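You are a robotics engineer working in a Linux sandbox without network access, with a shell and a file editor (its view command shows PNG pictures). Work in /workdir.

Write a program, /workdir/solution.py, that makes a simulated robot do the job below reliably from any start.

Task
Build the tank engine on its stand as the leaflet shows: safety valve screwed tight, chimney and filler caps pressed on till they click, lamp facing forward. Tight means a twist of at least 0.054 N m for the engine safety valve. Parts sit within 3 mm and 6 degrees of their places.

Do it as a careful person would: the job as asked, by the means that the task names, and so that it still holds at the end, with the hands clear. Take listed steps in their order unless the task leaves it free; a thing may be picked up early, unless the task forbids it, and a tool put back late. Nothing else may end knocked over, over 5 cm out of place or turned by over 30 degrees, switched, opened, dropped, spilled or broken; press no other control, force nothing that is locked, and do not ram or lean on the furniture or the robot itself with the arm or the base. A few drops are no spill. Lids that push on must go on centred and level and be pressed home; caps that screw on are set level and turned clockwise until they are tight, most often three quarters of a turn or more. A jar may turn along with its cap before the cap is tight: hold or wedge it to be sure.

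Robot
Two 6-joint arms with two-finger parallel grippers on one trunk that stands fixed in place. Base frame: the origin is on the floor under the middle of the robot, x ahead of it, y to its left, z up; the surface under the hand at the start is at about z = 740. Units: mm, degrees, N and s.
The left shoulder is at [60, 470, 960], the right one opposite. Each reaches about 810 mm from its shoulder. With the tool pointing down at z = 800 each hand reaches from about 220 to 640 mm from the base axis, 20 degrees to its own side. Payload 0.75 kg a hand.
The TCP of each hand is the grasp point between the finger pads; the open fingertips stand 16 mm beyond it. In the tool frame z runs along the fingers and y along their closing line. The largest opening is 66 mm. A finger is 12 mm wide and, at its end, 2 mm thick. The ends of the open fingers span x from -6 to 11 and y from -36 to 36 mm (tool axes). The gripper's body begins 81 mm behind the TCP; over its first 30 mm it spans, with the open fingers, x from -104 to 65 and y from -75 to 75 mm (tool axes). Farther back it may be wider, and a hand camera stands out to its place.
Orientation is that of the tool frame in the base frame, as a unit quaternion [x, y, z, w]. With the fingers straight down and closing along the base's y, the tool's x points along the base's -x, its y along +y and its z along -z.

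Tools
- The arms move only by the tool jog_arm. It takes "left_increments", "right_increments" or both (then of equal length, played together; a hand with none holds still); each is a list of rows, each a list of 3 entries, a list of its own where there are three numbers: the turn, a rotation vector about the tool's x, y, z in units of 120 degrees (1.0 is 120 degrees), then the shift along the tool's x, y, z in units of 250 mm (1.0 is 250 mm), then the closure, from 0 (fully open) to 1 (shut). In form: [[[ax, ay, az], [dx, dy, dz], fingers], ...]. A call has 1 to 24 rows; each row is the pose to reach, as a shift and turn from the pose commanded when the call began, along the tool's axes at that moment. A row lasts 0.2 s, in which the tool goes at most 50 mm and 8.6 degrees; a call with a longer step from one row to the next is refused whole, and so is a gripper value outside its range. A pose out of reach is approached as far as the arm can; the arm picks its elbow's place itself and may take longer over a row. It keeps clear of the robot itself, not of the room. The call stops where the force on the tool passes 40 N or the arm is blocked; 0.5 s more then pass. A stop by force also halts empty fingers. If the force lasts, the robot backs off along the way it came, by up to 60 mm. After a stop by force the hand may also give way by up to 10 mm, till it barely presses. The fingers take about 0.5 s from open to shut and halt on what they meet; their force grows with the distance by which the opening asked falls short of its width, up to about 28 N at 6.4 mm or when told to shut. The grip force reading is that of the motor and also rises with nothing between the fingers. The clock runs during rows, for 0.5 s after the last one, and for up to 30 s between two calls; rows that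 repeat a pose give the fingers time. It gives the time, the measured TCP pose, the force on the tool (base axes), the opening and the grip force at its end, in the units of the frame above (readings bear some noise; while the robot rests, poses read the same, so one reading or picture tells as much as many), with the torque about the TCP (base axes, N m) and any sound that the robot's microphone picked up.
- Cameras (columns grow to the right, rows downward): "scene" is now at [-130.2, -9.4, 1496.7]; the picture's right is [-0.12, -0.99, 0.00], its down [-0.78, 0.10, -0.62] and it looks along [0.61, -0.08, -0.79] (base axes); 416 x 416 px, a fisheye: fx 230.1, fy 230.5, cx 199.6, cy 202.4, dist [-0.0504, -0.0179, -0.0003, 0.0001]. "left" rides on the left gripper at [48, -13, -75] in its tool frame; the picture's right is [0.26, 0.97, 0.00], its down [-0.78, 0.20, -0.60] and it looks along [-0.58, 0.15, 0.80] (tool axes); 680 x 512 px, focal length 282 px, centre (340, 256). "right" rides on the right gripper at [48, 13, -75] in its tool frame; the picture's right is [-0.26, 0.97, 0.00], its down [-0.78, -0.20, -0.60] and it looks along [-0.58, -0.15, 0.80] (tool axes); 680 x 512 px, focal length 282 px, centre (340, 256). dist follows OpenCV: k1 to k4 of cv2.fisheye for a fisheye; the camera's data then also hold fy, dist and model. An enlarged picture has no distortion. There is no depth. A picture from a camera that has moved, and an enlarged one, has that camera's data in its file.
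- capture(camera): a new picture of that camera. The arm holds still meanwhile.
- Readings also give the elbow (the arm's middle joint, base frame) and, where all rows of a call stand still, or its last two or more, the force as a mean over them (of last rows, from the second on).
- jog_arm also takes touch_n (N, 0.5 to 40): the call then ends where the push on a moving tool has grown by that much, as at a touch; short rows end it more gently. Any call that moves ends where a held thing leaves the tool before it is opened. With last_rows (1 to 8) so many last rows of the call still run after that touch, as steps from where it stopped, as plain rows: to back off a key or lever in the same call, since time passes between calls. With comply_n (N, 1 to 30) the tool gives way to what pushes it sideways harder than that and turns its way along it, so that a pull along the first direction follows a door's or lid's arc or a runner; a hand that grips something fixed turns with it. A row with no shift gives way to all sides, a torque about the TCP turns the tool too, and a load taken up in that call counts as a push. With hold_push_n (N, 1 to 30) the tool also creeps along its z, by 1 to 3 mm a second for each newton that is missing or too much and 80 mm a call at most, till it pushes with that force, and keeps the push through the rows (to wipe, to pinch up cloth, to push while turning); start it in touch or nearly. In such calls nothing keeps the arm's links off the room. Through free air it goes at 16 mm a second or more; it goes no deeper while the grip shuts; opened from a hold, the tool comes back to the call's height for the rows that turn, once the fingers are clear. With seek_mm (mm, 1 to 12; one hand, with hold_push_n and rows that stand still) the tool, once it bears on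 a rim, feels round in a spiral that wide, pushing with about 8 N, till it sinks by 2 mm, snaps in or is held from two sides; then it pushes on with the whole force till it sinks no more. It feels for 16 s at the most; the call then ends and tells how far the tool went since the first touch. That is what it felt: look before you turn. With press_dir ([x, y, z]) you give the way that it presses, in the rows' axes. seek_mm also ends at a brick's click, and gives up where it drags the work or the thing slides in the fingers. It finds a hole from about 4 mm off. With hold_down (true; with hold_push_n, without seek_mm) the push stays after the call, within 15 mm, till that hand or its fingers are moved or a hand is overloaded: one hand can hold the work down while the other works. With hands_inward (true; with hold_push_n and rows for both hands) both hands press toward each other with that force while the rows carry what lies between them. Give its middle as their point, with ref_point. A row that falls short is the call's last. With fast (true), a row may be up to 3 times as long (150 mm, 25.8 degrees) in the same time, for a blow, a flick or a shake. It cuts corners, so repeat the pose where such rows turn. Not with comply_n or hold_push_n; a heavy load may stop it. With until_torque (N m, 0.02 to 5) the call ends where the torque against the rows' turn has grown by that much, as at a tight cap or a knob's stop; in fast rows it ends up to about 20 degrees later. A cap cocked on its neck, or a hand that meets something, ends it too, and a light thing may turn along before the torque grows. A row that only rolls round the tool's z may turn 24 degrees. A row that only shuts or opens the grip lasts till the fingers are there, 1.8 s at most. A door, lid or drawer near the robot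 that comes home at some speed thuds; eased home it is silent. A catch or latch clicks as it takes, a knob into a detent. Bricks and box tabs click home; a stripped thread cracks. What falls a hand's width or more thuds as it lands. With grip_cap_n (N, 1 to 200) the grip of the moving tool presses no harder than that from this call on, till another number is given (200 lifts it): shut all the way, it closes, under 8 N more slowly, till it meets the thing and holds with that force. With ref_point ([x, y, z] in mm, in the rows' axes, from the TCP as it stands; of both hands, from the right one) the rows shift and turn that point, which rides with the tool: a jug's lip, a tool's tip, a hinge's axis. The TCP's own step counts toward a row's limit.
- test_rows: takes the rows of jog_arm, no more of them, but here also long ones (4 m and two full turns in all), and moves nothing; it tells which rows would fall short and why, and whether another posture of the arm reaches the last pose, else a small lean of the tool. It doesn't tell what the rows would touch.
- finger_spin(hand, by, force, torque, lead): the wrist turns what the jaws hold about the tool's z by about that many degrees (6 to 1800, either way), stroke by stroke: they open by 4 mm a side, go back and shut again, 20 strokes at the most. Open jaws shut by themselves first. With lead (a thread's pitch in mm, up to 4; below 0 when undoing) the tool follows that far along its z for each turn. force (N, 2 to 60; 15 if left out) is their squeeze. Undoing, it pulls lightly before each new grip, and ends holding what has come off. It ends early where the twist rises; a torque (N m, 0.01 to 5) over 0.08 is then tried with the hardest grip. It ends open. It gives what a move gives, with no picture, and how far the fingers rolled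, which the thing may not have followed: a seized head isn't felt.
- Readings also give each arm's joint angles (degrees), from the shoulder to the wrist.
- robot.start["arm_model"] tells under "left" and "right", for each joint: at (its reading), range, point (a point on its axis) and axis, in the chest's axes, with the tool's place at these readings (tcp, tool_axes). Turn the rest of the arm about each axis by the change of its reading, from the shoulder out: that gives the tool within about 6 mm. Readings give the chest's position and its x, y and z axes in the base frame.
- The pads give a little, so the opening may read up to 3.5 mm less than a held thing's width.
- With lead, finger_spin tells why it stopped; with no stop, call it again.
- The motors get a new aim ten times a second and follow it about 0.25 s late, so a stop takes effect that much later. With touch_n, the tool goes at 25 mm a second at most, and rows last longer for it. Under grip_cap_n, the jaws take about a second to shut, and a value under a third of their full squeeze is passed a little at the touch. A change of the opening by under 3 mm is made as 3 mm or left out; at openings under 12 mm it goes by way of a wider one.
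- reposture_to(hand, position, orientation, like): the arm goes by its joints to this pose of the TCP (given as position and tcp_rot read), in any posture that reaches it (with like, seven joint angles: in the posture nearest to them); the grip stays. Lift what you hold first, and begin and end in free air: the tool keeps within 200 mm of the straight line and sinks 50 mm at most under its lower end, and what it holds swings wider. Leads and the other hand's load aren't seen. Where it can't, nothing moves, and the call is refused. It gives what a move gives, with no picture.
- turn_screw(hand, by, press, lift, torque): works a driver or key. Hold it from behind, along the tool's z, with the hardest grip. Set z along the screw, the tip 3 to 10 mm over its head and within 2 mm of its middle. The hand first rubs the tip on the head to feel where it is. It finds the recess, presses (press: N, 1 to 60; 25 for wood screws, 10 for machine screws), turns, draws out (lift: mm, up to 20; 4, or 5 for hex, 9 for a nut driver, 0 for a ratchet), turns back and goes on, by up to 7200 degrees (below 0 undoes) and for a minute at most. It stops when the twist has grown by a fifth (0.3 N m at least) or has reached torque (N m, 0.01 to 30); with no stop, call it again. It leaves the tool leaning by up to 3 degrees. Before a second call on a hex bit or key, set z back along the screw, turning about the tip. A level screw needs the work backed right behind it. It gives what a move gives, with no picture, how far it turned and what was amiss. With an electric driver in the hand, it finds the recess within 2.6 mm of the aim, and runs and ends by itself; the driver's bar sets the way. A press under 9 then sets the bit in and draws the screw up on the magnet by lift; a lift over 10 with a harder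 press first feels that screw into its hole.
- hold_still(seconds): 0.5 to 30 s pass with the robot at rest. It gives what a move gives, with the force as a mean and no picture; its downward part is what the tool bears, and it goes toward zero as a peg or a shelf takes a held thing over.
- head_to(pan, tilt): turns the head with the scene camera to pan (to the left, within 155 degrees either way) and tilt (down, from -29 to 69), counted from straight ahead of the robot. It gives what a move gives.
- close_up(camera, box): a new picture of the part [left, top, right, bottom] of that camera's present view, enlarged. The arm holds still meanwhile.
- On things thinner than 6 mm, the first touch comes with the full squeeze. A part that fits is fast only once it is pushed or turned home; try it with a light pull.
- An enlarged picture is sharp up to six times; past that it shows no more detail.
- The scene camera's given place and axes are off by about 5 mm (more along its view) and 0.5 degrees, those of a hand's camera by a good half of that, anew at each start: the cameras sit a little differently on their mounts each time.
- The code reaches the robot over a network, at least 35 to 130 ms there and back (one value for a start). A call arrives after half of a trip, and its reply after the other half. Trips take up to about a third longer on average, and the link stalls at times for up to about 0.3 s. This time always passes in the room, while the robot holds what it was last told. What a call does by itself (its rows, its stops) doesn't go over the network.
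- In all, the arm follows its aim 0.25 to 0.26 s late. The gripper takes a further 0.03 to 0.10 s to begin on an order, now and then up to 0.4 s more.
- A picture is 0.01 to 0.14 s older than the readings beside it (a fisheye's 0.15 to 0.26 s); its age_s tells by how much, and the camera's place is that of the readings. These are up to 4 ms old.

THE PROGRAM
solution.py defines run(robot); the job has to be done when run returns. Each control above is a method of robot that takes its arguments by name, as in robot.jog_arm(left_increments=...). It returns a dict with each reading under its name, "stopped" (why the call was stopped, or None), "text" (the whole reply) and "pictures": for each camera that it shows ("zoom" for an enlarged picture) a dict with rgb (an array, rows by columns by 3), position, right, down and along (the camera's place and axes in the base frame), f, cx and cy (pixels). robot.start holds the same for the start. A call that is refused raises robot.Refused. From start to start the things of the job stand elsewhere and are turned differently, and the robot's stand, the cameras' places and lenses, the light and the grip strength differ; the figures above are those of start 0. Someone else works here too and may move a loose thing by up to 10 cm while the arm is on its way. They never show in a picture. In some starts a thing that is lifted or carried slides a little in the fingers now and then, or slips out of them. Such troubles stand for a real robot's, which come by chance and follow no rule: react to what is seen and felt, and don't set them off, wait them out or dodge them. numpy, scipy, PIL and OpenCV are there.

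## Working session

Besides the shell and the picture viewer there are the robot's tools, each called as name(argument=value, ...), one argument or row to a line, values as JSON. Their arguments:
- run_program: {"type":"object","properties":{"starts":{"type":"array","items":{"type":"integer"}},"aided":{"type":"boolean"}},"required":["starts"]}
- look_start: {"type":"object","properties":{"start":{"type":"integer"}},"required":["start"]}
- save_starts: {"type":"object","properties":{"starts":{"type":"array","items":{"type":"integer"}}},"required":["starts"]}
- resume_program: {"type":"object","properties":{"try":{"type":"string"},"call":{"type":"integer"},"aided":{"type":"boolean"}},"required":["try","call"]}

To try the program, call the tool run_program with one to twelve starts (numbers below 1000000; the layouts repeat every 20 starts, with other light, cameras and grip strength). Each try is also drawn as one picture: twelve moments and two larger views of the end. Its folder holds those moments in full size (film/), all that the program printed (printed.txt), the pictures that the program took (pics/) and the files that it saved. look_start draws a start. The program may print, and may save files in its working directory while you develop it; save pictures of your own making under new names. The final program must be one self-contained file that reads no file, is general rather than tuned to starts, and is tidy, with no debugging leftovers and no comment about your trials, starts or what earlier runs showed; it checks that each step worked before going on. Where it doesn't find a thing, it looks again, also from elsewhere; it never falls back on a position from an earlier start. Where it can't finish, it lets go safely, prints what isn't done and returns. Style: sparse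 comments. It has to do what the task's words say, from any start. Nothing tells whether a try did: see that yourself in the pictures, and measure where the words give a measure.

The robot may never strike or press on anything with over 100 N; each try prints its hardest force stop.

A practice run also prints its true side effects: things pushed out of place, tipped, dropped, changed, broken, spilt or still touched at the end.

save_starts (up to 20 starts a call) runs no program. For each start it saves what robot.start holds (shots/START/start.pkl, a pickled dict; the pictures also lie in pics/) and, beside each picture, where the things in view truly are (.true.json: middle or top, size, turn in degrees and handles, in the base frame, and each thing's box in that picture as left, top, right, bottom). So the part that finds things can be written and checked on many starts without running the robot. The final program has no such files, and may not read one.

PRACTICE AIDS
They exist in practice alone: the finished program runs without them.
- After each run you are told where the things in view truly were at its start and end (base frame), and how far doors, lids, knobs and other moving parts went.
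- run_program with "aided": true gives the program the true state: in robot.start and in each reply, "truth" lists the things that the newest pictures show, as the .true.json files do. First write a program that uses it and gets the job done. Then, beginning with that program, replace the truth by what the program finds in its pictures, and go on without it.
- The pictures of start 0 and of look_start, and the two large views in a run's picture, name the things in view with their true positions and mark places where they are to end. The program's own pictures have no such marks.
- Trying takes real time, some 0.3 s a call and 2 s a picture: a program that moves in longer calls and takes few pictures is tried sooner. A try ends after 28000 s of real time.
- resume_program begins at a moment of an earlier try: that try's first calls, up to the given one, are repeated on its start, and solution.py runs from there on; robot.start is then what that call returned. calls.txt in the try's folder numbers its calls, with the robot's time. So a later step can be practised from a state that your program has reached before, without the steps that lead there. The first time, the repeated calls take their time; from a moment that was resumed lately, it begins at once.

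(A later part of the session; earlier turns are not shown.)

```bash
cd /workdir; cat src/i_build.py; cat dev/hook.py dev/dv.py; cat solution.py
```

```text
from h_plan import *


# ---------------------------------------------------------------- building

# A seat: the kind of part, what it goes on and where, and the way down to it as (forward, up) from there.
Seat = namedtuple("Seat", "kind on place way")
PINS = ((0, 11), (0, 4), (0, 0.7))
SEATS = {
    "front wheelset": Seat("wheelset", "stand", (45, 0, 35), ((0, 10), (0, 4), (0, 0.5))),
    "rear wheelset": Seat("wheelset", "stand", (-45, 0, 35), ((0, 10), (0, 4), (0, 0.5))),
    "chassis": Seat("chassis", "stand", (2, 0, 61), ((0, 34), (0, 26), (0, 18), (0, 9), (0, 1))),
    "toolbox": Seat("toolbox", "chassis", (83, 36, 0), PINS),
    "right tank": Seat("tank", "chassis", (0.5, -34.5, 0), PINS),
    "left tank": Seat("tank", "chassis", (0.5, 34.5, 0), PINS),
    "lamp": Seat("lamp", "chassis", (111, 0, 0), PINS),
    "smokebox": Seat("smokebox", "chassis", (79, 0, 0), PINS),
    "boiler": Seat("boiler", "chassis", (3, 0, 0), ((-3, 52), (-3, 36), (-2, 24), (-0.3, 15), (0, 9), *PINS[1:])),
    "safety valve": Seat("valve", "boiler", (-33, 0, 65.5), ((0, 10.5), (0, 5), (0, 3))),
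    "sand dome": Seat("sand dome", "boiler", (37, 0, 58), ((0, 13), (0, 6), (0, 1))),
    "steam dome": Seat("steam dome", "boiler", (3, 0, 58), ((0, 13), (0, 6), (0, 1))),
    "bunker": Seat("bunker", "chassis", (-110.5, 0, 0), PINS),
    "gas tank": Seat("gas tank", "chassis", (-77.5, 0, 0), PINS),
    "cab": Seat("cab", "chassis", (-77.5, 0, 0), ((-2, 63), (-2, 53), (0, 45), (0.3, 35), (0, 22), *PINS)),
    "roof": Seat("roof", "cab", (0, 0, 77.8), ((0, 10), (0, 3.5), (0, 0.7))),
    "right filler cap": Seat("cap", "right tank", (40, 0, 29), ((0, 11), (0, 5), (0, 3))),
    "left filler cap": Seat("cap", "left tank", (40, 0, 29), ((0, 11), (0, 5), (0, 3))),
    "chimney": Seat("chimney", "smokebox", (0, 0, 61), ((0, 14), (0, 7), (0, 4))),
}


class Builder:
    def __init__(self, robot):
        self.scene, self.fitted = Scene(robot), {}

    def seat_pose(self, name):
        seat = SEATS[name]
        if name == "chassis" and "rear wheelset" in self.fitted:
            front, rear = (self.fitted[end + " wheelset"].local[:3, 3] for end in ("front", "rear"))
            return self.scene.bench.T @ frame(swing([1, 0, 0], (front - rear) * [1, 1, 0]),
                                              (front + rear) / 2 * [1, 1, 0] + seat.place)
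        below = self.fitted[seat.on].T if seat.on in self.fitted else self.seat_pose(seat.on)
        return below @ shift(seat.place)

    def planner(self, part, name, ignored=()):
        names = list(SEATS)
        ghosts = [Body(SEATS[n].kind, SHAPES[SEATS[n].kind], self.seat_pose(n)) for n in names[:names.index(name)]
                  if n not in self.fitted]
        way = SEATS[name].way
        return Planner(self.scene, part, self.seat_pose(name) @ shift(0, 0, way[-1][1]), way[0][1] + 5, ghosts, ignored)

    # ---- taking hold and letting go

    def way_out(self, T, opening, length):
        """The freest straight way for the empty hand from a pose."""
        sideways = unit(UP - T[:3, 1] * T[2, 1])
        ways = unit(between(sideways, -T[:3, 2], 4))
        ways = np.vstack([sideways, ways])
        poses = frame(p=ways[:, None] * np.linspace(3, length, 8)[:, None]) @ T
        room = hand_gaps(poses.reshape(-1, 4, 4), opening, self.scene.obstacles(), 8.0).reshape(len(ways), -1)
        return ways[np.argmax(room.min(1) + room.mean(1) + 0.3 * np.arange(len(ways)) / len(ways))]

    def pick(self, part, leg):
        """Takes hold of a part as a leg has it; False if the part turns out to lie otherwise."""
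        scene, arm = self.scene, leg.arm
        arm.opening, assumed = min(leg.width + leg.spare, OPEN), part.T
        grasp = leg.source @ leg.grasp
        way = self.way_out(grasp, arm.opening, HOVER)
        scene.travel(arm, shift(HOVER * way) @ grasp)
        if not scene.examine(arm, part):
            raise Setback(f"the {part.kind} isn't where it was")
        if not alike(part.kind, part.T, assumed, 4, 5):
            return False
        grasp = part.T @ inv(assumed) @ grasp
        arm.move(shift(16 * way) @ grasp, pace=20)
        arm.settle(shift(7 * way) @ grasp, -way, PAD[None], 0.9)
        arm.creep(grasp, PAD)
        before = arm.tool.T
        arm.grip(0)
        if abs(arm.width + 1 - leg.width) > 4:
            arm.grip(leg.width + leg.spare)
            arm.move(shift(HOVER * way) @ grasp, pace=15)
            raise Setback(f"the fingers missed the {part.kind}")
        slack = inv(before) @ grasp
        part.carrier, arm.load = arm.tool, part
        part.local = shift(slack[0, 3], 0, slack[2, 3]) @ inv(leg.grasp)
        arm.move(shift(0, 0, 18) @ arm.tool.T, pace=8)
        self.check_load(arm)
        return True

    def check_load(self, arm):
        part = arm.load
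        if not self.scene.look_at_load(arm) and arm.width < 1.5:
            self.unload(arm)
            self.scene.loose.remove(part)
            raise Setback(f"the {part.kind} slipped out")

    def unload(self, arm):
        part, T = arm.load, arm.load.T
        part.carrier, part.local, arm.load = None, T, None

    def release(self, arm):
        """Opens as far as there is room and draws the hand away."""
        openings = np.minimum(arm.width + np.arange(DROP_SPARE, 18, 2), OPEN)
        room = hand_gaps(np.array([arm.tool.T] * len(openings)), openings, self.scene.obstacles())
        arm.grip(openings[np.argmax(np.minimum(room + 1, (openings - arm.width) / 2))])
        self.unload(arm)
        way, T = self.way_out(arm.tool.T, arm.opening, HOVER), arm.tool.T
        arm.move(shift(HOVER * way) @ T, pace=9)

    def put_down(self, part, leg):
        arm = leg.arm
        self.scene.travel(arm, shift(0, 0, 14) @ leg.target @ inv(part.local))
        self.check_load(arm)
        goal = nearest_twin(part.kind, leg.target, part.T) @ inv(part.local)
        arm.move(shift(0, 0, 18) @ goal, shift(0, 0, 5) @ goal, pace=8)
        arm.creep(shift(0, 0, 0.3) @ goal, PAD, pace=2.5)
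        self.release(arm)

    # ---- putting a part on the engine

    def insert(self, part, name, leg):
        scene, arm, seat = self.scene, leg.arm, SEATS[name]
        twin = frame((inv(self.seat_pose(name)) @ leg.target)[:3, :3])

        def tool_at(forward, up):
            return self.seat_pose(name) @ shift(forward, 0, up) @ twin @ inv(part.local)

        forward, up = seat.way[0]
        scene.travel(arm, tool_at(forward, up + 8))
        self.check_load(arm)
        span = 0 if part.kind in (*ROUND, "lamp") else np.minimum(0.6 * part.shape.high, 45) * [1, 1, 0]
        feet = apply(part.local, np.array([[1], [-1]]) * span + [0, 0, part.shape.low[2]] * np.array(part.kind != "wheelset"))
        arm.settle(tool_at(forward, up), -UP, feet, 0.5, 4)
        for point in seat.way[1:]:
            for _ in range(3):
                arm.creep(tool_at(*point), feet.mean(0), pace=2.5)
                above = apply(arm.tool.T, feet.mean(0))[2] - apply(tool_at(*point), feet.mean(0))[2]
                if above < 1.2:
                    break
            if above > 2:
                arm.move(tool_at(forward, up + 8), pace=8)
                raise Setback(f"the {name} didn't go down")
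        self.check_load(arm)
        print("down", np.round((inv(self.seat_pose(name)) @ part.T)[:3, 3], 1), np.round(misturn(part.kind, self.seat_pose(name), part.T), 1))
        if part.kind in ("cap", "chimney"):
            print("click", arm.press(-30 * UP))
        if part.kind == "valve":
            return self.screw(arm, part, name)
        self.release(arm)

    def screw(self, arm, part, name):
        scene, axis = self.scene, self.seat_pose(name)[:3, 3]
        angles, held = np.arange(-60, 61, 5), inv(part.local)
        upright = frame(swing(part.T[:3, 2], UP) @ part.T[:3, :3], [*axis[:2], part.T[2, 3]])
        poses = turned(upright @ held, about("z", angles), axis)
        free = np.isfinite(strain(arm, poses, 2)) & (hand_gaps(poses, 24, scene.obstacles()) > 3)
        first, last = (12 + s * max(np.argmin(np.r_[free[12::s], False]) - 1, 0) for s in (1, -1))
        print("stroke", angles[first], angles[last])
        stroke = poses[last:13][::-1]
        arm.grip(0, grip_cap_n=14)
        for _ in range(8):
            arm.move(*shift(0, 0, -1.5) @ stroke, pace=12)
            arm.grip(23)
            self.unload(arm) if arm.load else None
            view = scene.look(arm)
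            near = arm.close_up(view, part)
            fit([near], [part], {part: leeway(1.5, [3, 3, 15])}, scene.things(part), (3, 1.5, 1))
            print("valve", np.round((inv(self.seat_pose(name)) @ part.T)[:3, 3], 1), np.round(rotvec(part.T[:3, :3]), 1), arm.reply["text"][-300:])
            stroke = (shift(0, 0, part.T[2, 3] - upright[2, 3]) @ poses)[last:first + 1][::-1]
            arm.move(*stroke[::-1], pace=20)
            arm.creep(stroke[0], PAD)
            arm.grip(0)
        arm.grip(26, grip_cap_n=200)
        arm.move(shift(HOVER * self.way_out(arm.tool.T, arm.opening, HOVER)) @ arm.tool.T, pace=9)

    def seated(self, arm, part, name):
        """Looks whether a part has come to rest in its seat; if so, it belongs to the engine."""
        scene, seat = self.scene, self.seat_pose(name)
        view = scene.look(arm)
        near = arm.close_up(view, part)
        part.T = nearest_twin(part.kind, seat, part.T)
        fit([near], [part], {part: leeway(2, 3)}, scene.things(part), (4, 2, 1))
        if not alike(part.kind, part.T, seat, 4.5, 4):
            return False
        T, part.carrier = nearest_twin(part.kind, part.T, seat), self.fitted[SEATS[name].on]
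        part.T, self.fitted[name] = T, part
        scene.loose.remove(part)
        scene.built.append(part)
        return True

    def shut_in(self, part, name):
        """Whether the engine will be in the way of a part by the time it is due."""
        if apply(inv(self.scene.bench.T), part.middle)[1] > -30:
            return False
        due = [seat.kind for seat in SEATS.values()]
        planner = self.planner(part, name, [other for other in self.scene.loose if due.index(other.kind) < due.index(part.kind)])
        later = planner.picks(planner.obstacles + planner.ghosts)[0].min()
        return later > 5 and later > planner.picks(planner.obstacles)[0].min() + 1.5

    def bring(self, name, early=False):
        """Brings a part to its seat; early, it only fetches parts of that kind out from behind the stand."""
        scene, kind, shunned = self.scene, SEATS[name].kind, []
        for _ in range(9):
            leg = None
            try:
                held = [arm.load for arm in scene.arms if arm.load]
                parts = held or [part for part in scene.loose if part.kind == kind and (not early or self.shut_in(part, name))]
                if not parts and early:
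                    return True
                if not parts:
                    scene.find_parts(scene.overview(), 2)
                    continue
                plans = [(leg, part) for part in parts if (leg := self.planner(part, name).first_leg(shunned, early))]
                if not plans:
                    print(f"no way to bring the {name} to its place")
                    return False
                leg, part = min(plans, key=lambda plan: plan[0].cost)
                if not held:
                    self.pick(part, leg)
                elif not leg.final:
                    self.put_down(part, leg)
                else:
                    self.insert(part, name, leg)
                    if self.seated(leg.arm, part, name):
                        return True
            except Setback as setback:
                print(setback)
                if leg and not held:
                    shunned.append((leg.arm, leg.source @ leg.grasp))
                self.recover()
        return False

    def recover(self):
        for arm in self.scene.arms:
            if arm.load and arm.width < 1:
                self.scene.loose.remove(arm.load)
                self.unload(arm)
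            if not arm.in_step:
                goal = arm.within_reach(shift(0, 0, 40) @ arm.tool.T)
                for _ in range(3):
                    arm.creep(goal, PAD)
                arm.get_in_step()

    def build(self):
        scene = self.scene
        scene.find_parts(scene.find_fixtures(), 2)
        self.fitted["stand"] = scene.bench
        for arm in scene.arms:
            scene.calibrate(arm)
        for name in list(SEATS)[:2:-1]:
            self.bring(name, early=True)
        for name in SEATS:
            if SEATS[name].on in self.fitted and not self.bring(name):
                print("FAILED", name)
                if any(arm.load for arm in scene.arms):
                    break
        for arm in scene.arms:
            scene.park(arm)


HOVER = 42
"""logging wrappers for development runs"""
import sys; sys.path.insert(0,'/workdir/dev')
from dv import *
import i_build, g_scene, f_arm, e_search, h_plan
from i_build import *
class Spy:
    def __init__(s,robot,n=0): s.r=robot; s.n=n; s.start=robot.start; s.Refused=robot.Refused; s.truth={}; s.t=0; s.texts=[]
    def __getattr__(s,name):
        f=getattr(s.r,name)
        def call(**k):
            s.n+=1; r=f(**k); s.t=r.get('time_s',s.t); t=r.get('truth') or []
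            s.seen=t['things'] if isinstance(t,dict) else t
            extra=[l for l in r['text'].split('\n') if l and not l.startswith(('left','right','time','chest','head','stops so','truth','pic','The pic'))]
            if extra and name not in('capture','close_up'): say('   !',name,str(extra)[:400])
            if name not in('capture','close_up'): s.texts.append((s.n,r['text']))
            return r
        return call
G={}
def say(*a):
    print('%d %.0fs'%(G['spy'].n,G['spy'].t),*[np.round(x,1).tolist() if isinstance(x,np.ndarray) else '%.2f'%x if isinstance(x,float) else x for x in a],file=G['f'],flush=True)
def wrap(cls,name,after,before=None):
    f=getattr(cls,name)
    def g(*a,**k):
        b=before(*a,**k) if before else None; r=f(*a,**k); after(r,b,*a,**k); return r
    setattr(cls,name,g)
def snap(tag,view,bodies,others):
    os.makedirs('o',exist_ok=True); im=draw(view,bodies,others,count=400)
    cv2.imwrite('o/%04d_%s.jpg'%(G['spy'].n,tag.replace(' ','')),im[:,:,::-1],[1,88])
def state(B):
    spy=B.scene.robot; holders=[B.scene]+B.scene.arms
    for h in holders: h.robot=None
    keep=[(a.picture,a.reply) for a in B.scene.arms]
    for a in B.scene.arms: a.picture=None; a.reply={k:v for k,v in a.reply.items() if k!='pictures'}
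    import io; buf=io.BytesIO(); P=pickle.Pickler(buf); ids={id(v):k for k,v in SHAPES.items()}
    P.persistent_id=lambda o: ids.get(id(o)); P.dump(B)
    for h in holders: h.robot=spy
    for a,(p,r) in zip(B.scene.arms,keep): a.picture,a.reply=p,r
    return buf.getvalue()
def restore(data,robot=None):
    import io; U=pickle.Unpickler(io.BytesIO(data) if isinstance(data,bytes) else open(data,'rb')); U.persistent_load=SHAPES.get; B=U.load()
    for h in [B.scene]+B.scene.arms: h.robot=robot
    return B
def keep(B,tag):
    os.makedirs('s',exist_ok=True); open('s/%04d_%s.pkl'%(G['spy'].n,tag.replace(' ','')),'wb').write(state(B))
def truth_of(part):
    X=[x for x in getattr(G['spy'],'seen',[]) if NAMES.get(x['name'])==part.kind]
    if not X: return ''
    x=min(X,key=lambda x:norm(part.middle-x['centre'])); return 'truth-me %s t%s y%s'%((x['centre']-part.middle).round(1).tolist(),x['tilt'],x['yaw'])
def install(robot,n=0):
    spy=G['spy']=Spy(robot,n); G['f']=open('trace.txt','w'); i_build.print=lambda *a:say('>>>',*a)
    def rec(r,b,arm,*a,**k): G['view']=r
    wrap(Arm,'close_up',rec)
    def looked(r,b,S,arm,*a,**k):
        G['view']=r; d=offset(arm.tool,b)
        if norm(d[:3])>.8 or norm(d[3:])>.3: say('   look',arm.hand,d)
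        snap('look',r,[S.bench]+S.built+S.loose+arm.fingers,[]); keep(G['B'],'look')
    wrap(Scene,'look',looked,lambda S,arm,*a,**k:arm.tool.T)
    def ex(tag):
        def after(r,b,S,arm,part=None,*a,**k):
            part,T=b; v=G['view']; e=evidence([v],part,S.things(part)); R=np.kron(np.eye(2),arm.tool.T[:3,:3].T if tag=='load' else np.eye(3))
            say(' ',tag,part.kind,r,'m %.2f sh %.2f'%e[1:],R@offset(part,T if tag!='load' else arm.tool.T@T),'w',arm.width,truth_of(part)); snap(tag+'_'+part.kind,v,[part],S.things(part))
        return after
    wrap(Scene,'examine',ex('exam'),lambda S,arm,part,*a,**k:(part,part.T)); wrap(Scene,'look_at_load',ex('load'),lambda S,arm,*a,**k:(arm.load,arm.load.local))
    def seated(r,b,B,arm,part,name):
        v=G['view']; e=evidence([v],part,B.scene.things(part)); d=inv(B.seat_pose(name))@nearest_twin(part.kind,part.T,B.seat_pose(name))
        say('SEATED' if r else 'NOT SEATED',name,'m %.2f'%e.match,d[:3,3],rotvec(d[:3,:3]),truth_of(part),'cpu %.0f'%time.process_time()); snap('seat_'+name,v,[part],B.scene.things(part)); keep(B,'after_'+name)
    wrap(Builder,'seated',seated)
    def leg(r,b,P,*a,**k):
        say(' plan',P.part.kind,*(('none',) if r is None else (r.arm.hand,'cost',r.cost,'final' if r.final else 'stage %s'%r.target[:3,3].round(),'tilts %.0f %.0f'%(angle((r.source@r.grasp)[:3,2],-UP),angle((r.target@r.grasp)[:3,2],-UP)),'w',float(r.width))),'%.1fs'%(time.process_time()-b))
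    wrap(Planner,'first_leg',leg,lambda *a,**k:time.process_time())
    wrap(Arm,'follow',lambda r,b,arm,*a,**k:say('    follow',arm.load and arm.load.kind,(forward(arm.hand,arm.q)-forward(arm.hand,arm.intent))[:3,3],'q3 %.0f'%arm.q[2],'F %.0f'%norm(np.array(arm.reply[arm.hand+'_force']))))
    wrap(Arm,'settle',lambda r,b,arm,*a,**k:say('   settle',r,'calls',spy.n-b),lambda *a,**k:spy.n)
    wrap(Arm,'creep',lambda r,b,arm,T,p,*a,**k:say('    creep',apply(arm.tool.T,p)-apply(T,p),rotvec(arm.tool.T[:3,:3]@T[:3,:3].T)))
    wrap(Scene,'find_parts',lambda r,b,S,v,*a,**k:(say('parts missing',S.missing()),snap('parts',v,[S.bench]+S.loose,[])))
    return spy
import sys,pickle,time,json,glob,os
os.environ['OMP_NUM_THREADS']=os.environ['OPENBLAS_NUM_THREADS']='1'
sys.path.insert(0,'/workdir/src')
from d_vision import *
np.set_printoptions(linewidth=200,suppress=True,precision=2)
NAMES={'wheelset':'wheelset','engine chassis':'chassis','side tank':'tank','smokebox':'smokebox','engine boiler':'boiler','gas tank':'gas tank','engine cab':'cab','coal bunker':'bunker','cab roof':'roof','steam dome':'steam dome','sand dome':'sand dome','head lamp':'lamp','footplate toolbox':'toolbox','engine safety valve':'valve','engine chimney':'chimney','filler cap':'cap'}
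def campose(pic): return frame(Rotation.from_matrix(np.array([pic[k] for k in('right','down','along')]).T).as_matrix(),pic['position'])
def mkview(pic,cam,screens=()): return View(pic['rgb'],pic['f'],(pic['cx'],pic['cy']),cam,screens)
def hand_bodies(h,width=66,T=np.eye(4)):
    tool=Body('palm',SHAPES['palm'],T); cam=Camera(camera_mount(h),tool)
    F=[Body('finger',SHAPES['finger'],shift(0,width/2,0),tool),Body('finger',SHAPES['other finger'],shift(0,-width/2,0),tool)]
    return tool,cam,F
def draw(view,bodies,others=(),scale=1,crop=None,match=True,count=900,gamma=.75,size=None):
    im=view.levels[0]; o=np.zeros(2)
    if crop is not None:
        uv=view.project(apply(crop.T,crop.shape.corners)); c=(uv.min(0)+uv.max(0))/2; r=(uv.max(0)-uv.min(0)).max()*.6+4
        o=c-r; scale=size/(2*r)
        im=cv2.warpAffine(im,np.array([[scale,0,-(o[0]-.5)*scale-.5],[0,scale,-(o[1]-.5)*scale-.5]]),(size,size),flags=cv2.INTER_CUBIC)
    elif scale!=1: im=cv2.resize(im,None,fx=scale,fy=scale,interpolation=cv2.INTER_CUBIC)
    im=(255*(im/255.)**gamma).astype(np.uint8).copy()
    for l in outlines([view],bodies,others,1,count):
        b=l.edges.match(np.zeros(len(l.points)),.8)[1]
        for (u,v),w in zip((view.project(l.points)-o)*scale-.5,b):
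            if abs(u)<5000 and abs(v)<5000: cv2.circle(im,(int(u*8),int(v*8)),8,(0,255,255) if w>.5 else (255,0,255),-1,cv2.LINE_AA,3)
    return im
def save(im,f='/workdir/v/a.png'): cv2.imwrite(f,im[:,:,::-1])
def grid(ims,cols,labels=None):
    h=max(i.shape[0] for i in ims); w=max(i.shape[1] for i in ims); ims=[np.pad(i,((0,h-i.shape[0]),(0,w-i.shape[1]),(0,0))) for i in ims]
    for i,t in zip(ims,labels or []): cv2.putText(i,str(t),(3,14),0,.5,(255,255,0),1,cv2.LINE_AA)
    while len(ims)%cols: ims.append(ims[0]*0)
    return np.vstack([np.hstack(ims[i:i+cols]) for i in range(0,len(ims),cols)])
def truths(L):
    T={}
    for l in L:
        t=l.get('truth') or []
        for x in (t['things'] if isinstance(t,dict) else t):
            if x['name'] in NAMES: T.setdefault((NAMES[x['name']],*np.round(np.array(x['centre'][:2])/8).tolist()),x)
    return list(T.values())
def truth_body(x,az=0):
    k=NAMES[x['name']]; s=SHAPES[k]; R=about('z',x['yaw']+180)
    if k!='wheelset' and x['tilt']>1: R=rot(x['tilt']*np.array([np.cos(np.radians(az)),np.sin(np.radians(az)),0]))@R
    return Body(k,s,frame(R,np.array(x['centre'])-R@s.middle))
def support(views,seen,others=(),count=200):
    L=outlines(views,seen,others,1.2,count)
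    return sum(l.borne_out(1.5) for l in L)/max(1e-9,sum(l.spacing.sum() for l in L))
def watchdog(seconds):
    import faulthandler; faulthandler.dump_traceback_later(seconds,exit=True,file=open('watchdog.txt','w'))
LOG=[]
def experiment(seconds):
    def wrap(f):
        def run(robot):
            import traceback; watchdog(seconds)
            try: f(robot)
            except Exception: print(traceback.format_exc()[-900:])
            finally: pickle.dump(LOG,open('log.pkl','wb'))
        return run
    return wrap
import sys; sys.path.insert(0,'/workdir/dev')
from hook import *
def probe(B):
    S=B.scene
    for arm in S.arms: S.park(arm)
    arm=S.arms[1]; f_arm.ELBOW_PACE=((20,65),(50,50))
    def pose(q3): return np.array([40,72-.55*q3-2,q3,0,70,0.])
    arm.follow(between(arm.q,pose(50),40)); 
    for lo,hi in((40,52),(32,42),(26,34),(21,28)):
        for per in (1,2,4,8):
            try:
                arm.follow(between(arm.intent,pose(hi),30),pace=3)
                n=int(np.ceil((hi-lo)/per))
                for a,b in((hi,lo),(lo,hi)):
                    q=between(pose(a),pose(b),n); q=q+offsets('right',q,np.sign(pose(b)-pose(a)),0)
                    arm.jog(forward('right',np.vstack([q,q[-1]]))); say('probe',a,b,per,arm.q[:3],'F',norm(np.array(arm.reply['right_force'])))
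                arm.intent=arm.q
            except Setback as e:
                say('probe STOP',a,b,per,arm.q[:3]); arm.get_in_step(); break
    arm.follow(between(arm.intent,pose(70),30),pace=5)
    T=arm.command
    for ax in 'yxz':
        for k in list(range(12))+list(range(12,-1,-1)):
            arm.jog((T@frame(about(ax,.25*k)))[None]); say('rot',ax,.25*k,(100*rotvec(T[:3,:3].T@forward('right',arm.q)[:3,:3])).round(),(forward('right',arm.q)-T)[:3,3])
@experiment(2400)
def run(robot):
    B=G['B']=Builder(install(robot)); LOG.append(G['spy'].texts)
    if os.getcwd().endswith('start1'): return probe(B)
    B.build(); print(len(B.fitted)-1,'fitted',G['spy'].t,time.process_time())
```

```bash
cd /workdir; awk '$1>=745 && $1<=806' runs/024_start8/trace.txt | cut -c1-200; cat dev/farcap.py dev/plan.py; cat v/plan.txt | cut -c1-260 | head -24
```

```text
746 932s     follow None [1.9, 0.7, 1.6] q3 62 F 6
746 932s  plan cap left cost 5.95 final tilts 29 29 w 15.00 2.2s
747 935s     follow None [0.6, 0.1, 0.6] q3 71 F 13
749 935s   exam cap True m 0.79 sh 1.00 [0.7, 0.0, 0.7, 0.6, 0.9, 0.4] w 26.00 truth-me [-0.7, -8.1, -1.3] t0 y-142.0
750 937s     follow None [2.1, 1.1, 0.4] q3 74 F 3
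751 938s     follow None [0.8, 1.5, 1.4] q3 75 F 4
752 940s     creep [-0.0, 0.7, 0.3] [0.2, -0.2, 0.1]
752 940s    settle 0.77 calls 2
753 941s     creep [0.6, 0.2, -1.8] [0.2, -0.3, 0.1]
755 943s     follow cap [-0.3, 2.1, 1.9] q3 78 F 3
757 943s   load cap True m 0.69 sh 1.00 [0.1, 0.1, -1.0, 0.5, -0.4, -1.3] w 14.00 truth-me [0.0, -8.4, -1.1] t0 y-143.0
757 943s  plan cap left cost 11.26 stage [424. 331. 750.] tilts 30 30 w 14.00 3.1s
758 948s     follow cap [1.9, -0.6, 0.2] q3 78 F 4
760 948s   load cap True m 0.70 sh 1.00 [-0.1, 0.1, 0.1, 0.2, -0.5, -2.1] w 14.00 truth-me [-0.2, -8.3, -1.1] t1 y-137.0
761 950s     follow cap [0.9, 0.0, -1.1] q3 78 F 9
762 951s     creep [0.6, 0.3, 0.5] [-0.1, -0.0, -0.3]
764 954s     follow None [0.2, 0.3, 1.3] q3 70 F 4
764 954s  plan cap left cost 5.92 final tilts 30 29 w 15.00 2.1s
765 959s     follow None [0.8, -0.9, 1.3] q3 79 F 11
767 959s   exam cap True m 0.76 sh 1.00 [-0.4, 0.4, -0.3, 0.4, -0.1, 0.1] w 27.20 truth-me [-0.9, -8.8, -1.3] t0 y-137.0
768 960s     follow None [-0.0, -0.6, -0.4] q3 82 F 4
769 962s     follow None [0.7, 0.3, 0.5] q3 82 F 4
770 963s     creep [0.3, 0.0, -0.1] [-0.1, -0.1, -0.2]
770 963s    settle 0.34 calls 2
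771 964s     creep [-1.0, 0.1, -0.3] [-0.1, -0.1, -0.2]
773 967s     follow cap [-0.3, 0.6, 0.9] q3 85 F 7
775 967s   load cap True m 0.78 sh 1.00 [0.2, 0.1, -0.5, -0.2, -0.1, -0.2] w 14.00 truth-me [0.0, -9.0, -0.4] t0 y-137.0
775 967s  plan cap left cost 3.74 final tilts 30 29 w 14.00 0.9s
777 976s     follow cap [-0.2, 0.5, 0.0] q3 27 F 19
779 976s   load cap True m 0.68 sh 1.00 [-0.0, -0.1, -0.2, 0.5, 0.2, 0.2] w 14.00 truth-me [-0.3, -8.9, -1.4] t2 y-4.0
780 980s     follow cap [0.2, 0.1, 12.4] q3 23 F 12
781 982s     creep [0.7, 0.2, -0.8] [-0.1, -1.1, -0.2]
782 985s     follow cap [-1.7, -0.4, -9.2] q3 25 F 7
783 987s     creep [1.3, -2.3, 10.0] [-0.7, -0.8, 0.0]
784 991s     follow cap [4.8, -1.3, 21.8] q3 14 F 5
785 995s     creep [-1.4, 1.0, -9.7] [-0.7, -1.4, -0.8]
786 998s     follow cap [-0.5, -1.9, -7.7] q3 27 F 6
787 999s     creep [-0.5, 0.1, -3.8] [-0.4, -0.5, -0.2]
787 999s    settle 0.48 calls 8
788 1000s     creep [0.6, -0.9, 2.7] [-0.6, -0.9, -0.3]
789 1002s     creep [0.5, -0.7, 0.4] [-0.5, -0.9, -0.4]
790 1003s     creep [-0.3, -0.2, -2.1] [-0.6, -0.9, -0.4]
792 1003s   load cap True m 0.70 sh 1.00 [0.0, 0.1, -0.2, -0.3, -1.9, -1.8] w 14.00 truth-me [0.0, -8.2, -1.4] t3 y-4.0
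792 1003s >>> down [0.2, 0.5, 1.2] [1.4, -0.7, 0.2]
798 1009s    ! jog_arm ['heard: snap']
799 1010s >>> click False
801 1013s     follow None [-0.8, -1.4, -18.2] q3 34 F 18
803 1013s SEATED right filler cap m 0.01 [2.4, -0.2, -0.9] [0.2, -0.3, 0.2] truth-me [62.5, -10.8, -86.5] t90 y-89.0 cpu 78
804 1019s     follow None [1.2, 1.4, -0.4] q3 110 F 7
from plan import *
from scipy.optimize import differential_evolution
G0=[Body(k,SHAPES[k],shift(0,0,61)@shift(*p)) for k,p in SE]
import g_scene
g_scene.HAND_RADII[:]*=0.4
obs=[b for b in G0[2:16]]
# table of clearance over azimuth, lean, pad x, tilt
az=np.arange(0,360,5.); ln=np.arange(-45,46,2.5)
stands=sorted({(round(mkscene(s).bench.T[0,3]/10)*10,round(mkscene(s).bench.T[1,3]/10)*10) for s in range(20)}); print(stands)
S=mkscene(0)
for name,padx,bite,tilt in(('mid',0,4,0),('edge',3.5,3,0),('edge t6',3.5,3,6),('edge t12',3.5,3,12)):
    A,L,Tl=[x.ravel() for x in np.meshgrid(az,ln,[0] if not tilt else [-tilt,0,tilt])]
    R=about('z',A)@about('x',Tl)@about('y',L)@DOWN
    best=[]
    for sgn in (1,-1):
        tip=np.array([2.8+sgn*padx,0,17-bite]); 
        T=frame(R,np.array([40.5,-34.5,61+29+2+12.3-1.5])-R@tip)
        best.append((T,hand_gaps(T,15+3.5,obs,8.0)))
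    T=np.vstack([b[0] for b in best]); gap=np.concatenate([b[1] for b in best])
    out=[]
    for x,y in stands:
        W=frame(about('z',90),(x,y,749))@shift(2,0,0)
        ok=np.any([np.isfinite(strain(a,W@T,10)) for a in S.arms],0)
        out.append(gap[ok].max())
    print(name,np.round(out,1))
import sys; sys.path.insert(0,'/workdir/dev')
from reg import *
from h_plan import *
SE=[("wheelset",(45,0,-26)),("wheelset",(-45,0,-26)),("chassis",(0,0,0)),("toolbox",(83,36,0)),("tank",(.5,-34.5,0)),("tank",(.5,34.5,0)),
("lamp",(111,0,0)),("smokebox",(79,0,0)),("boiler",(3,0,0)),("valve",(-30,0,65.5)),("sand dome",(40,0,58)),("steam dome",(6,0,58)),
("bunker",(-110.5,0,0)),("gas tank",(-77.5,0,0)),("cab",(-77.5,0,0)),("roof",(-77.5,0,77.8)),("cap",(40.5,-34.5,32)),("cap",(40.5,34.5,32)),("chimney",(79,0,61))]
class Fake: pass
def mkscene(s):
    r=Fake(); r.start=pickle.load(open(f'/workdir/shots/{s}/start.pkl','rb')); S=Scene(r)
    R=pickle.load(open(f'/workdir/dev/reg/{s}.pkl','rb')); B=[Body(k,SHAPES[k],T) for k,T in R['B']]
    S.bench=B[0]; S.table=Body('table',SHAPES['table'],S.bench.T); S.floors=[S.table]+[Body(k,SHAPES[k],S.bench.T) for k in('board','fixtures')]
    S.leaflet=Body('leaflet',SHAPES['leaflet'],S.bench.T@frame(about('z',-90),[0,-210,-9])); S.loose=B[1:]
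    for b in S.loose: b.T=shift(0,0,-np.clip(gap_below(b,[S.bench,S.table]),-5,5))@b.T
    return S
def desc(leg): return '%s%.0f/%.0f/%.0f'%(leg.arm.hand[0].upper(),leg.cost,angle((leg.source@leg.grasp)[:3,2],-UP),angle((leg.target@leg.grasp)[:3,2],-UP))
if __name__=='__main__':
  t0=time.process_time(); print({k:len(grasps(k).tool) for k in KIT},time.process_time()-t0)
  for s in map(int,sys.argv[1:]):
    S=mkscene(s); msg=''; t0=time.process_time(); G=[Body(k,SHAPES[k],S.bench.T@shift(0,0,61)@shift(*p)) for k,p in SE]
    todo=list(S.loose); parts=[]
    for g in G:
        p=next((b for b in todo if b.kind==g.kind),None); parts.append(p)
        if p: todo.remove(p)
    for i,p in list(enumerate(parts))[::-1]:
        if p is None or i<3 or apply(inv(S.bench.T),p.middle)[1]>-30: continue
        pl=Planner(S,p,G[i].T,25,G[:i],parts[:i]); c=pl.picks(pl.obstacles+pl.ghosts)[0].min()
        if c>5 and c>pl.picks(pl.obstacles)[0].min()+1.5:
            leg=Planner(S,p,G[i].T,25,G[:i]).first_leg(early=True); msg+=' [%s %.0f %s]'%(p.kind,c,desc(leg) if leg else 'STUCK')
            if leg: p.T=leg.target
    for part,g in zip(parts,G):
        k=g.kind
        if not part: S.built.append(g); continue
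        m=''
        for n in range(5):
            leg=Planner(S,part,g.T,25).first_leg()
            if not leg: m+='FAIL'; break
            part.T=leg.target; m+=desc(leg)+','
            if leg.final: break
        if not leg or n or leg.cost>7: msg+=' '+k+':'+m
        part.T=g.T; S.loose.remove(part); S.built.append(part)
    print(s,S.bench.T[:2,3].round(),'%.0fs'%(time.process_time()-t0),msg,flush=True)
{'chassis': 88, 'cab': 766, 'boiler': 3900, 'tank': 1410, 'roof': 664, 'smokebox': 1748, 'bunker': 384, 'gas tank': 144, 'wheelset': 10, 'chimney': 321, 'steam dome': 48, 'toolbox': 288, 'sand dome': 48, 'valve': 196, 'lamp': 1388, 'cap': 584} 3.322378079
0 [ 530. -180.] 25s  [chimney inf R10/19/29] [lamp inf R8/30/30] tank:L5/15/15,R0/8/8, tank:L5/15/15,R0/8/8, smokebox:R10/30/30,R0/15/15, boiler:L7/20/25,R2/8/8, valve:L23/37/38,R5/30/60, gas tank:R9/30/60,R1/8/8,
1 [530. -80.] 29s  [cap inf R9/23/22] wheelset:L6/7/15,R1/27/15, tank:L5/7/8,R1/30/30, lamp:R6/0/0,L1/22/22, smokebox:L7/30/30,R1/25/25, valve:L16/39/8,R5/30/60, cap:FAIL
2 [530.  20.] 14s  toolbox:R7/0/0,L1/0/0, tank:L7/8/8,L2/45/45, lamp:FAIL valve:L13/10/8,L5/30/60, gas tank:R10/30/30,R5/45/45, cap:FAIL
3 [530. -30.] 21s  [lamp inf L9/37/38] chassis:R5/17/8,R0/15/15, tank:L8/45/45, smokebox:L6/25/25,L1/22/23, valve:FAIL sand dome:R8/61/68, cap:FAIL chimney:R12/40/36,R4/32/60,
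4 [ 480. -130.] 12s  [smokebox 9 L18/43/40] wheelset:L5/7/8,R0/8/8, lamp:FAIL boiler:L9/47/52, valve:FAIL chimney:R7/30/68,
5 [480.  70.] 12s  toolbox:L8/30/30, lamp:R6/7/8,L1/8/8, boiler:FAIL sand dome:R11/33/6,L5/25/68, chimney:R11/35/6,L4/32/60,
6 [480.  20.] 28s  [cap 10 R13/30/30] [gas tank inf R5/15/15] toolbox:R13/29/60,L1/0/0, lamp:R6/22/23,L1/8/8, smokebox:L14/25/25,L8/50/30,L0/8/8, valve:FAIL cap:R11/15/15,L4/15/15,
7 [530.  20.] 11s  [smokebox 9 L14/45/45] toolbox:R11/69/15,L1/0/0, lamp:R6/8/8,L1/8/8, cap:FAIL
8 [480. -30.] 8s  [smokebox 6 L6/38/38] cap:L11/37/38,
9 [530. -80.] 28s  [chimney inf R12/34/3] [cap inf R14/38/37] [lamp inf L10/45/45] wheelset:L5/5/15,R1/21/15, tank:L5/7/8,R1/30/30, boiler:L18/45/46,R2/15/15, valve:L10/8/7,R5/30/60, cap:FAIL
10 [480. -30.] 28s  [chimney inf R9/36/45] [cap inf R14/8/8] lamp:R7/30/30,L1/8/8, valve:L11/11/22,L5/30/60, cap:L8/30/30,
11 [530.  20.] 7s  toolbox:R7/0/0,L1/0/0, lamp:R6/7/8,L1/8/8, valve:L15/31/30,L5/30/60,
12 [530.  20.] 9s  [valve 5 L12/23/22] toolbox:R7/0/0,L1/0/0, tank:L7/8/8,L2/45/45, smokebox:L8/30/30,L0/15/15, cap:FAIL
13 [480.  70.] 19s  [chimney inf L12/28/14] [cap inf STUCK] [lamp inf L6/7/8] toolbox:R7/0/0,L1/0/0, smokebox:L8/12/17,L3/58/23, cap:FAIL
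14 [ 530. -180.] 32s  [chimney inf R11/31/21] [cap 13 R11/15/23] [smokebox inf R12/50/50] tank:L5/10/15,R0/8/8, lamp:FAIL boiler:L8/27/25,R2/8/8, valve:L10/15/15,R5/23/68,
15 [480. -30.] 15s  [lamp inf L8/37/38] valve:L10/15/15,L5/30/60, cap:R14/0/0,L8/30/30,
16 [530. -80.] 23s  wheelset:L5/5/15,R1/21/15, tank:L5/7/8,R1/30/30, lamp:R9/45/45,L1/22/22, boiler:L7/10/15,R2/15/15, valve:R11/9/7,R5/30/60, cab:FAIL cap:FAIL chimney:FAIL
17 [530. -80.] 16s  [cap inf STUCK] [valve 12 L25/48/45] wheelset:L5/7/8,R1/21/15, tank:L6/8/8,R1/30/30, tank:L5/8/8,R0/8/8, smokebox:L10/37/38,R1/25/25, boiler:L9/51/45, cap:FAIL
18 [ 480. -130.] 28s  [cap inf R10/37/38] tank:L5/8/8,R0/8/8, tank:L5/7/8,R0/8/8, smokebox:L8/32/32,R0/8/8, boiler:L7/15/14,R2/8/8, chimney:R11/25/21,R4/32/60,
19 [480.  70.] 16s  [valve inf L15/27/30] toolbox:R7/0/0,L1/0/0, lamp:R6/8/8,L1/8/8, cab:R7/53/38, cap:R8/7/8,L2/0/0,
```

```bash
cd /workdir; ls runs/024_start8 | head -20; grep -n -E '^ *(77[6-9]|78[0-9]|79[0-9]|80[01])' runs/024_start8/calls.txt | cut -c1-260; python3 - <<'E'
import pickle
L=pickle.load(open('runs/024_start8/log.pkl','rb'))[0]
for n,t in L:
    if 777<=n<=801:
        print(n,[l.split(':')[1].strip() for l in t.split('\n') if l.startswith(('left_joint','left_position','left_force:','left_width'))])
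E
```

```text
calls.txt
film
film.png
log.pkl
o
pics
printed.txt
s
solution.py
trace.txt
watchdog.txt
776:776 971.9 s jog_arm
777:777 975.7 s jog_arm
778:778 975.7 s capture
779:779 975.9 s close_up
780:780 979.9 s jog_arm
781:781 982.3 s jog_arm
782:782 985.2 s jog_arm
783:783 987.4 s jog_arm
784:784 990.6 s jog_arm
785:785 995.3 s jog_arm
786:786 998.5 s jog_arm
787:787 999.4 s jog_arm
788:788 1000.4 s jog_arm
789:789 1001.5 s jog_arm
790:790 1002.7 s jog_arm
791:791 1002.8 s capture
792:792 1003.0 s close_up
793:793 1004.2 s jog_arm
794:794 1005.1 s jog_arm
795:795 1006.1 s jog_arm
796:796 1007.0 s jog_arm
797:797 1008.0 s jog_arm
798:798 1009.0 s jog_arm
799:799 1010.1 s jog_arm
800:800 1011.3 s jog_arm
801:801 1013.4 s jog_arm
777 ['[517.4, 26.4, 885.7]', '[-15.5, 10.7, -0.8]', '14.0', '[35.0, 61.9, 0.0, 27.1, 30.9, 80.3, 108.9]']
780 ['[519.2, 27.2, 894.9]', '[9.9, -6.2, 2.6]', '14.0', '[34.9, 63.1, 0.0, 22.9, 30.5, 83.0, 110.4]']
781 ['[518.9, 25.7, 876.9]', '[12.0, -8.0, 0.4]', '14.0', '[35.1, 63.1, 0.0, 26.3, 30.5, 80.0, 108.9]']
782 ['[517.2, 26.6, 873.4]', '[6.3, -2.9, -1.8]', '14.0', '[34.9, 64.1, 0.0, 24.9, 31.0, 81.3, 109.4]']
783 ['[519.3, 23.7, 887.7]', '[-1.0, 1.6, -0.4]', '14.0', '[35.1, 64.1, 0.0, 22.5, 30.9, 82.3, 110.3]']
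784 ['[523.8, 25.8, 904.3]', '[-4.2, 3.3, 1.0]', '14.0', '[34.7, 66.6, 0.0, 14.3, 30.6, 86.5, 111.8]']
785 ['[517.1, 26.4, 868.0]', '[15.4, -9.0, 4.1]', '14.0', '[35.0, 61.2, 0.0, 31.9, 31.3, 76.4, 106.3]']
786 ['[518.4, 25.1, 874.8]', '[4.5, -3.5, 0.0]', '14.0', '[35.0, 63.1, 0.0, 26.8, 31.2, 79.6, 108.6]']
787 ['[517.9, 25.6, 874.0]', '[3.8, -2.5, -0.9]', '14.0', '[35.0, 63.1, 0.0, 27.0, 31.1, 79.7, 108.6]']
788 ['[518.9, 24.8, 874.4]', '[11.2, -7.0, -0.1]', '14.0', '[35.0, 63.1, 0.0, 26.9, 31.1, 79.4, 108.4]']
789 ['[518.9, 25.0, 872.1]', '[12.3, -7.9, 0.2]', '14.0', '[35.0, 63.1, 0.0, 27.4, 31.1, 79.0, 108.1]']
790 ['[518.3, 25.4, 867.6]', '[15.1, -10.0, 2.2]', '14.0', '[35.0, 62.6, 0.0, 29.1, 31.3, 77.9, 107.5]']
793 ['[518.1, 26.0, 867.1]', '[15.2, -10.4, 10.6]', '14.0', '[34.9, 61.9, 0.0, 30.7, 31.5, 77.0, 107.3]']
794 ['[518.0, 26.0, 867.1]', '[4.5, -2.5, 10.1]', '14.0', '[34.9, 61.7, 0.0, 31.1, 31.6, 76.8, 107.1]']
795 ['[518.0, 26.1, 867.0]', '[0.1, -0.8, 12.8]', '14.0', '[34.9, 61.7, 0.0, 31.1, 31.5, 76.8, 107.1]']
796 ['[517.7, 26.7, 865.8]', '[-6.7, 4.0, 13.9]', '14.0', '[34.9, 62.2, 0.0, 30.3, 31.5, 77.4, 107.4]']
797 ['[517.8, 26.8, 865.3]', '[15.1, -9.7, 20.7]', '14.0', '[34.9, 62.2, 0.0, 30.4, 31.5, 77.3, 107.3]']
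798 ['[518.1, 27.1, 864.3]', '[3.2, -3.8, 20.0]', '14.0', '[34.9, 62.2, 0.0, 30.6, 31.5, 77.1, 107.5]']
799 ['[520.4, 23.9, 880.4]', '[-14.4, 9.5, -1.2]', '14.0', '[35.0, 62.4, 0.0, 27.2, 31.0, 78.9, 108.0]']
800 ['[520.5, 23.9, 880.3]', '[-1.4, 0.6, 0.9]', '24.0', '[35.0, 62.5, 0.0, 27.1, 31.0, 78.9, 108.0]']
801 ['[523.4, 42.8, 898.7]', '[14.7, -10.9, -0.6]', '24.0', '[33.4, 57.1, 0.0, 34.2, 31.4, 78.0, 105.6]']
```

```bash
cd /workdir; grep ' rot ' runs/024_start1/trace.txt | cut -d' ' -f4- | cut -c1-70 | awk 'NR<=75' | pr -3 -t -w 200; grep probe runs/024_start1/trace.txt | head -32 | cut -d' ' -f4- | pr -2 -t -w 160
```

```text
y 0.00 [-7.0, 277.0, 21.0] [0.4, -0.9, -25.3]			   x 0.00 [-3.0, 307.0, 11.0] [-1.7, -1.7, -24.8]		      z 0.00 [23.0, 264.0, -17.0] [-2.9, -0.8, -21.5]
y 0.25 [-8.0, 279.0, 21.0] [0.3, -1.0, -25.2]			   x 0.25 [-4.0, 306.0, 12.0] [-1.8, -1.8, -24.8]		      z 0.25 [13.0, 264.0, -6.0] [-2.8, -1.0, -21.4]
y 0.50 [-10.0, 327.0, 20.0] [-1.3, -2.0, -25.2]			   x 0.50 [29.0, 285.0, -2.0] [-0.6, -2.3, -25.9]		      z 0.50 [7.0, 259.0, -2.0] [-2.7, -1.0, -21.2]
y 0.75 [-10.0, 331.0, 20.0] [-1.3, -2.0, -25.0]			   x 0.75 [29.0, 286.0, -3.0] [-0.7, -2.3, -25.8]		      z 0.75 [7.0, 258.0, -2.0] [-2.7, -1.0, -21.0]
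y 1.00 [-8.0, 364.0, 19.0] [-1.8, -2.4, -21.6]			   x 1.00 [94.0, 282.0, -21.0] [-1.1, -1.9, -25.6]		      z 1.00 [7.0, 257.0, 69.0] [-2.7, -0.9, -21.0]
y 1.25 [-8.0, 360.0, 18.0] [-1.8, -2.3, -21.3]			   x 1.25 [97.0, 282.0, -23.0] [-1.2, -2.0, -25.5]		      z 1.25 [8.0, 254.0, 69.0] [-2.6, -0.9, -20.8]
y 1.50 [-10.0, 375.0, 18.0] [-2.1, -2.4, -20.2]			   x 1.50 [97.0, 280.0, -23.0] [-1.2, -2.0, -25.3]		      z 1.50 [8.0, 252.0, 121.0] [-2.5, -1.0, -20.6]
y 1.75 [-10.0, 392.0, 19.0] [-2.5, -2.8, -19.7]			   x 1.75 [173.0, 276.0, 12.0] [-0.8, -2.4, -25.0]		      z 1.75 [6.0, 250.0, 123.0] [-2.4, -1.0, -20.5]
y 2.00 [-7.0, 390.0, 18.0] [-2.4, -2.7, -19.4]			   x 2.00 [170.0, 270.0, 16.0] [-0.8, -2.3, -24.5]		      z 2.00 [5.0, 249.0, 122.0] [-2.6, -0.9, -20.2]
y 2.25 [-6.0, 408.0, 19.0] [-2.1, -2.7, -14.1]			   x 2.25 [204.0, 302.0, 4.0] [-2.0, -2.7, -24.2]		      z 2.25 [-1.0, 246.0, 186.0] [-2.6, -0.8, -20.1]
y 2.50 [-6.0, 407.0, 18.0] [-2.1, -2.6, -13.1]			   x 2.50 [232.0, 261.0, -4.0] [-0.6, -2.4, -24.2]		      z 2.50 [-1.0, 244.0, 186.0] [-2.6, -0.8, -19.9]
y 2.75 [-6.0, 403.0, 18.0] [-2.0, -2.5, -13.0]			   x 2.75 [269.0, 277.0, -16.0] [-1.3, -2.5, -24.1]		      z 2.75 [2.0, 236.0, 267.0] [-2.4, -0.7, -19.8]
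y 3.00 [11.0, 430.0, 7.0] [-2.1, -2.9, -10.1]			   x 3.00 [269.0, 275.0, -16.0] [-1.3, -2.5, -23.8]		      z 3.00 [0.0, 232.0, 267.0] [-2.4, -0.7, -19.8]
y 2.75 [-2.0, 435.0, 10.0] [-2.5, -2.5, -9.6]			   x 2.75 [269.0, 273.0, -16.0] [-1.3, -2.5, -23.6]		      z 2.75 [0.0, 230.0, 267.0] [-2.4, -0.7, -19.8]
y 2.50 [-1.0, 428.0, 11.0] [-2.2, -2.5, -9.2]			   x 2.50 [267.0, 268.0, -15.0] [-1.2, -2.4, -23.3]		      z 2.50 [1.0, 231.0, 268.0] [-2.4, -0.8, -19.8]
y 2.25 [-1.0, 364.0, 14.0] [-0.7, -1.4, -11.9]			   x 2.25 [247.0, 270.0, -7.0] [-1.9, -1.8, -23.1]		      z 2.25 [1.0, 237.0, 231.0] [-2.5, -1.3, -19.5]
y 2.00 [1.0, 365.0, 10.0] [-0.8, -1.4, -12.1]			   x 2.00 [228.0, 269.0, -1.0] [-2.3, -1.3, -22.9]		      z 2.00 [1.0, 236.0, 232.0] [-2.4, -1.3, -19.3]
y 1.75 [-2.0, 358.0, 13.0] [-0.9, -1.2, -13.2]			   x 1.75 [210.0, 269.0, 6.0] [-2.7, -0.9, -22.5]		      z 1.75 [-0.0, 242.0, 200.0] [-2.6, -1.4, -19.1]
y 1.50 [-2.0, 340.0, 8.0] [-0.8, -0.9, -15.2]			   x 1.50 [193.0, 268.0, 4.0] [-2.5, -1.1, -22.3]		      z 1.50 [-1.0, 234.0, 163.0] [-2.3, -1.1, -18.9]
y 1.25 [-0.0, 339.0, 10.0] [-0.8, -1.3, -17.3]			   x 1.25 [157.0, 268.0, 2.0] [-2.6, -1.0, -22.2]		      z 1.25 [-1.0, 236.0, 163.0] [-2.3, -1.1, -18.7]
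y 1.00 [-0.0, 340.0, 10.0] [-0.9, -1.4, -17.4]			   x 1.00 [132.0, 267.0, 12.0] [-2.5, -1.1, -22.0]		      z 1.00 [-1.0, 232.0, 122.0] [-2.2, -1.1, -18.5]
y 0.75 [-2.0, 320.0, 12.0] [-1.1, -1.4, -21.3]			   x 0.75 [114.0, 264.0, 18.0] [-2.8, -0.6, -22.1]		      z 0.75 [-2.0, 236.0, 80.0] [-2.2, -1.2, -18.4]
y 0.50 [-3.0, 317.0, 12.0] [-1.2, -1.4, -21.5]			   x 0.50 [74.0, 266.0, -20.0] [-2.9, -0.6, -22.0]		      z 0.50 [-1.0, 230.0, 79.0] [-2.1, -1.1, -18.1]
y 0.25 [-3.0, 296.0, 13.0] [-0.8, -1.1, -21.8]			   x 0.25 [40.0, 264.0, -14.0] [-2.9, -0.6, -21.8]		      z 0.25 [0.0, 228.0, 39.0] [-2.0, -1.1, -18.0]
y 0.00 [-3.0, 308.0, 11.0] [-1.7, -1.7, -24.9]			   x 0.00 [23.0, 262.0, -17.0] [-2.7, -0.7, -21.7]		      z 0.00 [-4.0, 229.0, -5.0] [-2.0, -1.2, -18.0]
52 40 1 [40.0, 48.2, 39.4] F 15.34						34 26 1 [40.0, 56.2, 24.7] F 2.01
40 52 1 [40.0, 41.6, 51.8] F 15.65						26 34 1 [40.0, 51.0, 35.1] F 19.88
52 40 2 [40.0, 47.9, 39.9] F 15.75						34 26 2 [40.0, 56.0, 25.3] F 15.93
40 52 2 [40.0, 41.6, 51.9] F 15.11						26 34 2 [40.0, 51.2, 34.1] F 4.88
52 40 4 [40.0, 47.7, 40.4] F 14.98						34 26 4 [40.0, 55.7, 26.0] F 4.88
40 52 4 [40.0, 41.1, 52.7] F 15.27						26 34 4 [40.0, 51.1, 34.7] F 16.43
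52 40 8 [40.0, 47.9, 40.1] F 16.55						34 26 8 [40.0, 55.5, 26.4] F 3.23
40 52 8 [39.9, 41.2, 52.6] F 11.84						26 34 8 [40.0, 51.1, 34.9] F 18.54
42 32 1 [40.0, 52.0, 32.5] F 2.21						28 21 1 [40.0, 58.2, 21.6] F 12.46
32 42 1 [40.0, 46.6, 42.8] F 17.27						21 28 1 [40.0, 54.5, 28.4] F 19.99
42 32 2 [40.0, 52.1, 32.5] F 16.77						28 21 2 [40.0, 58.4, 21.1] F 12.83
32 42 2 [40.0, 46.7, 42.6] F 17.50						21 28 2 [40.0, 54.4, 28.6] F 19.16
42 32 4 [40.0, 51.7, 33.3] F 16.74						28 21 4 [40.0, 57.8, 22.2] F 8.67
32 42 4 [40.0, 47.0, 42.0] F 16.61						21 28 4 [40.0, 54.2, 28.9] F 12.80
42 32 8 [40.0, 51.9, 33.0] F 16.26						28 21 8 [40.0, 58.2, 21.4] F 13.42
32 42 8 [40.0, 46.6, 42.7] F 17.75						21 28 8 [40.0, 54.6, 28.4] F 19.00
```

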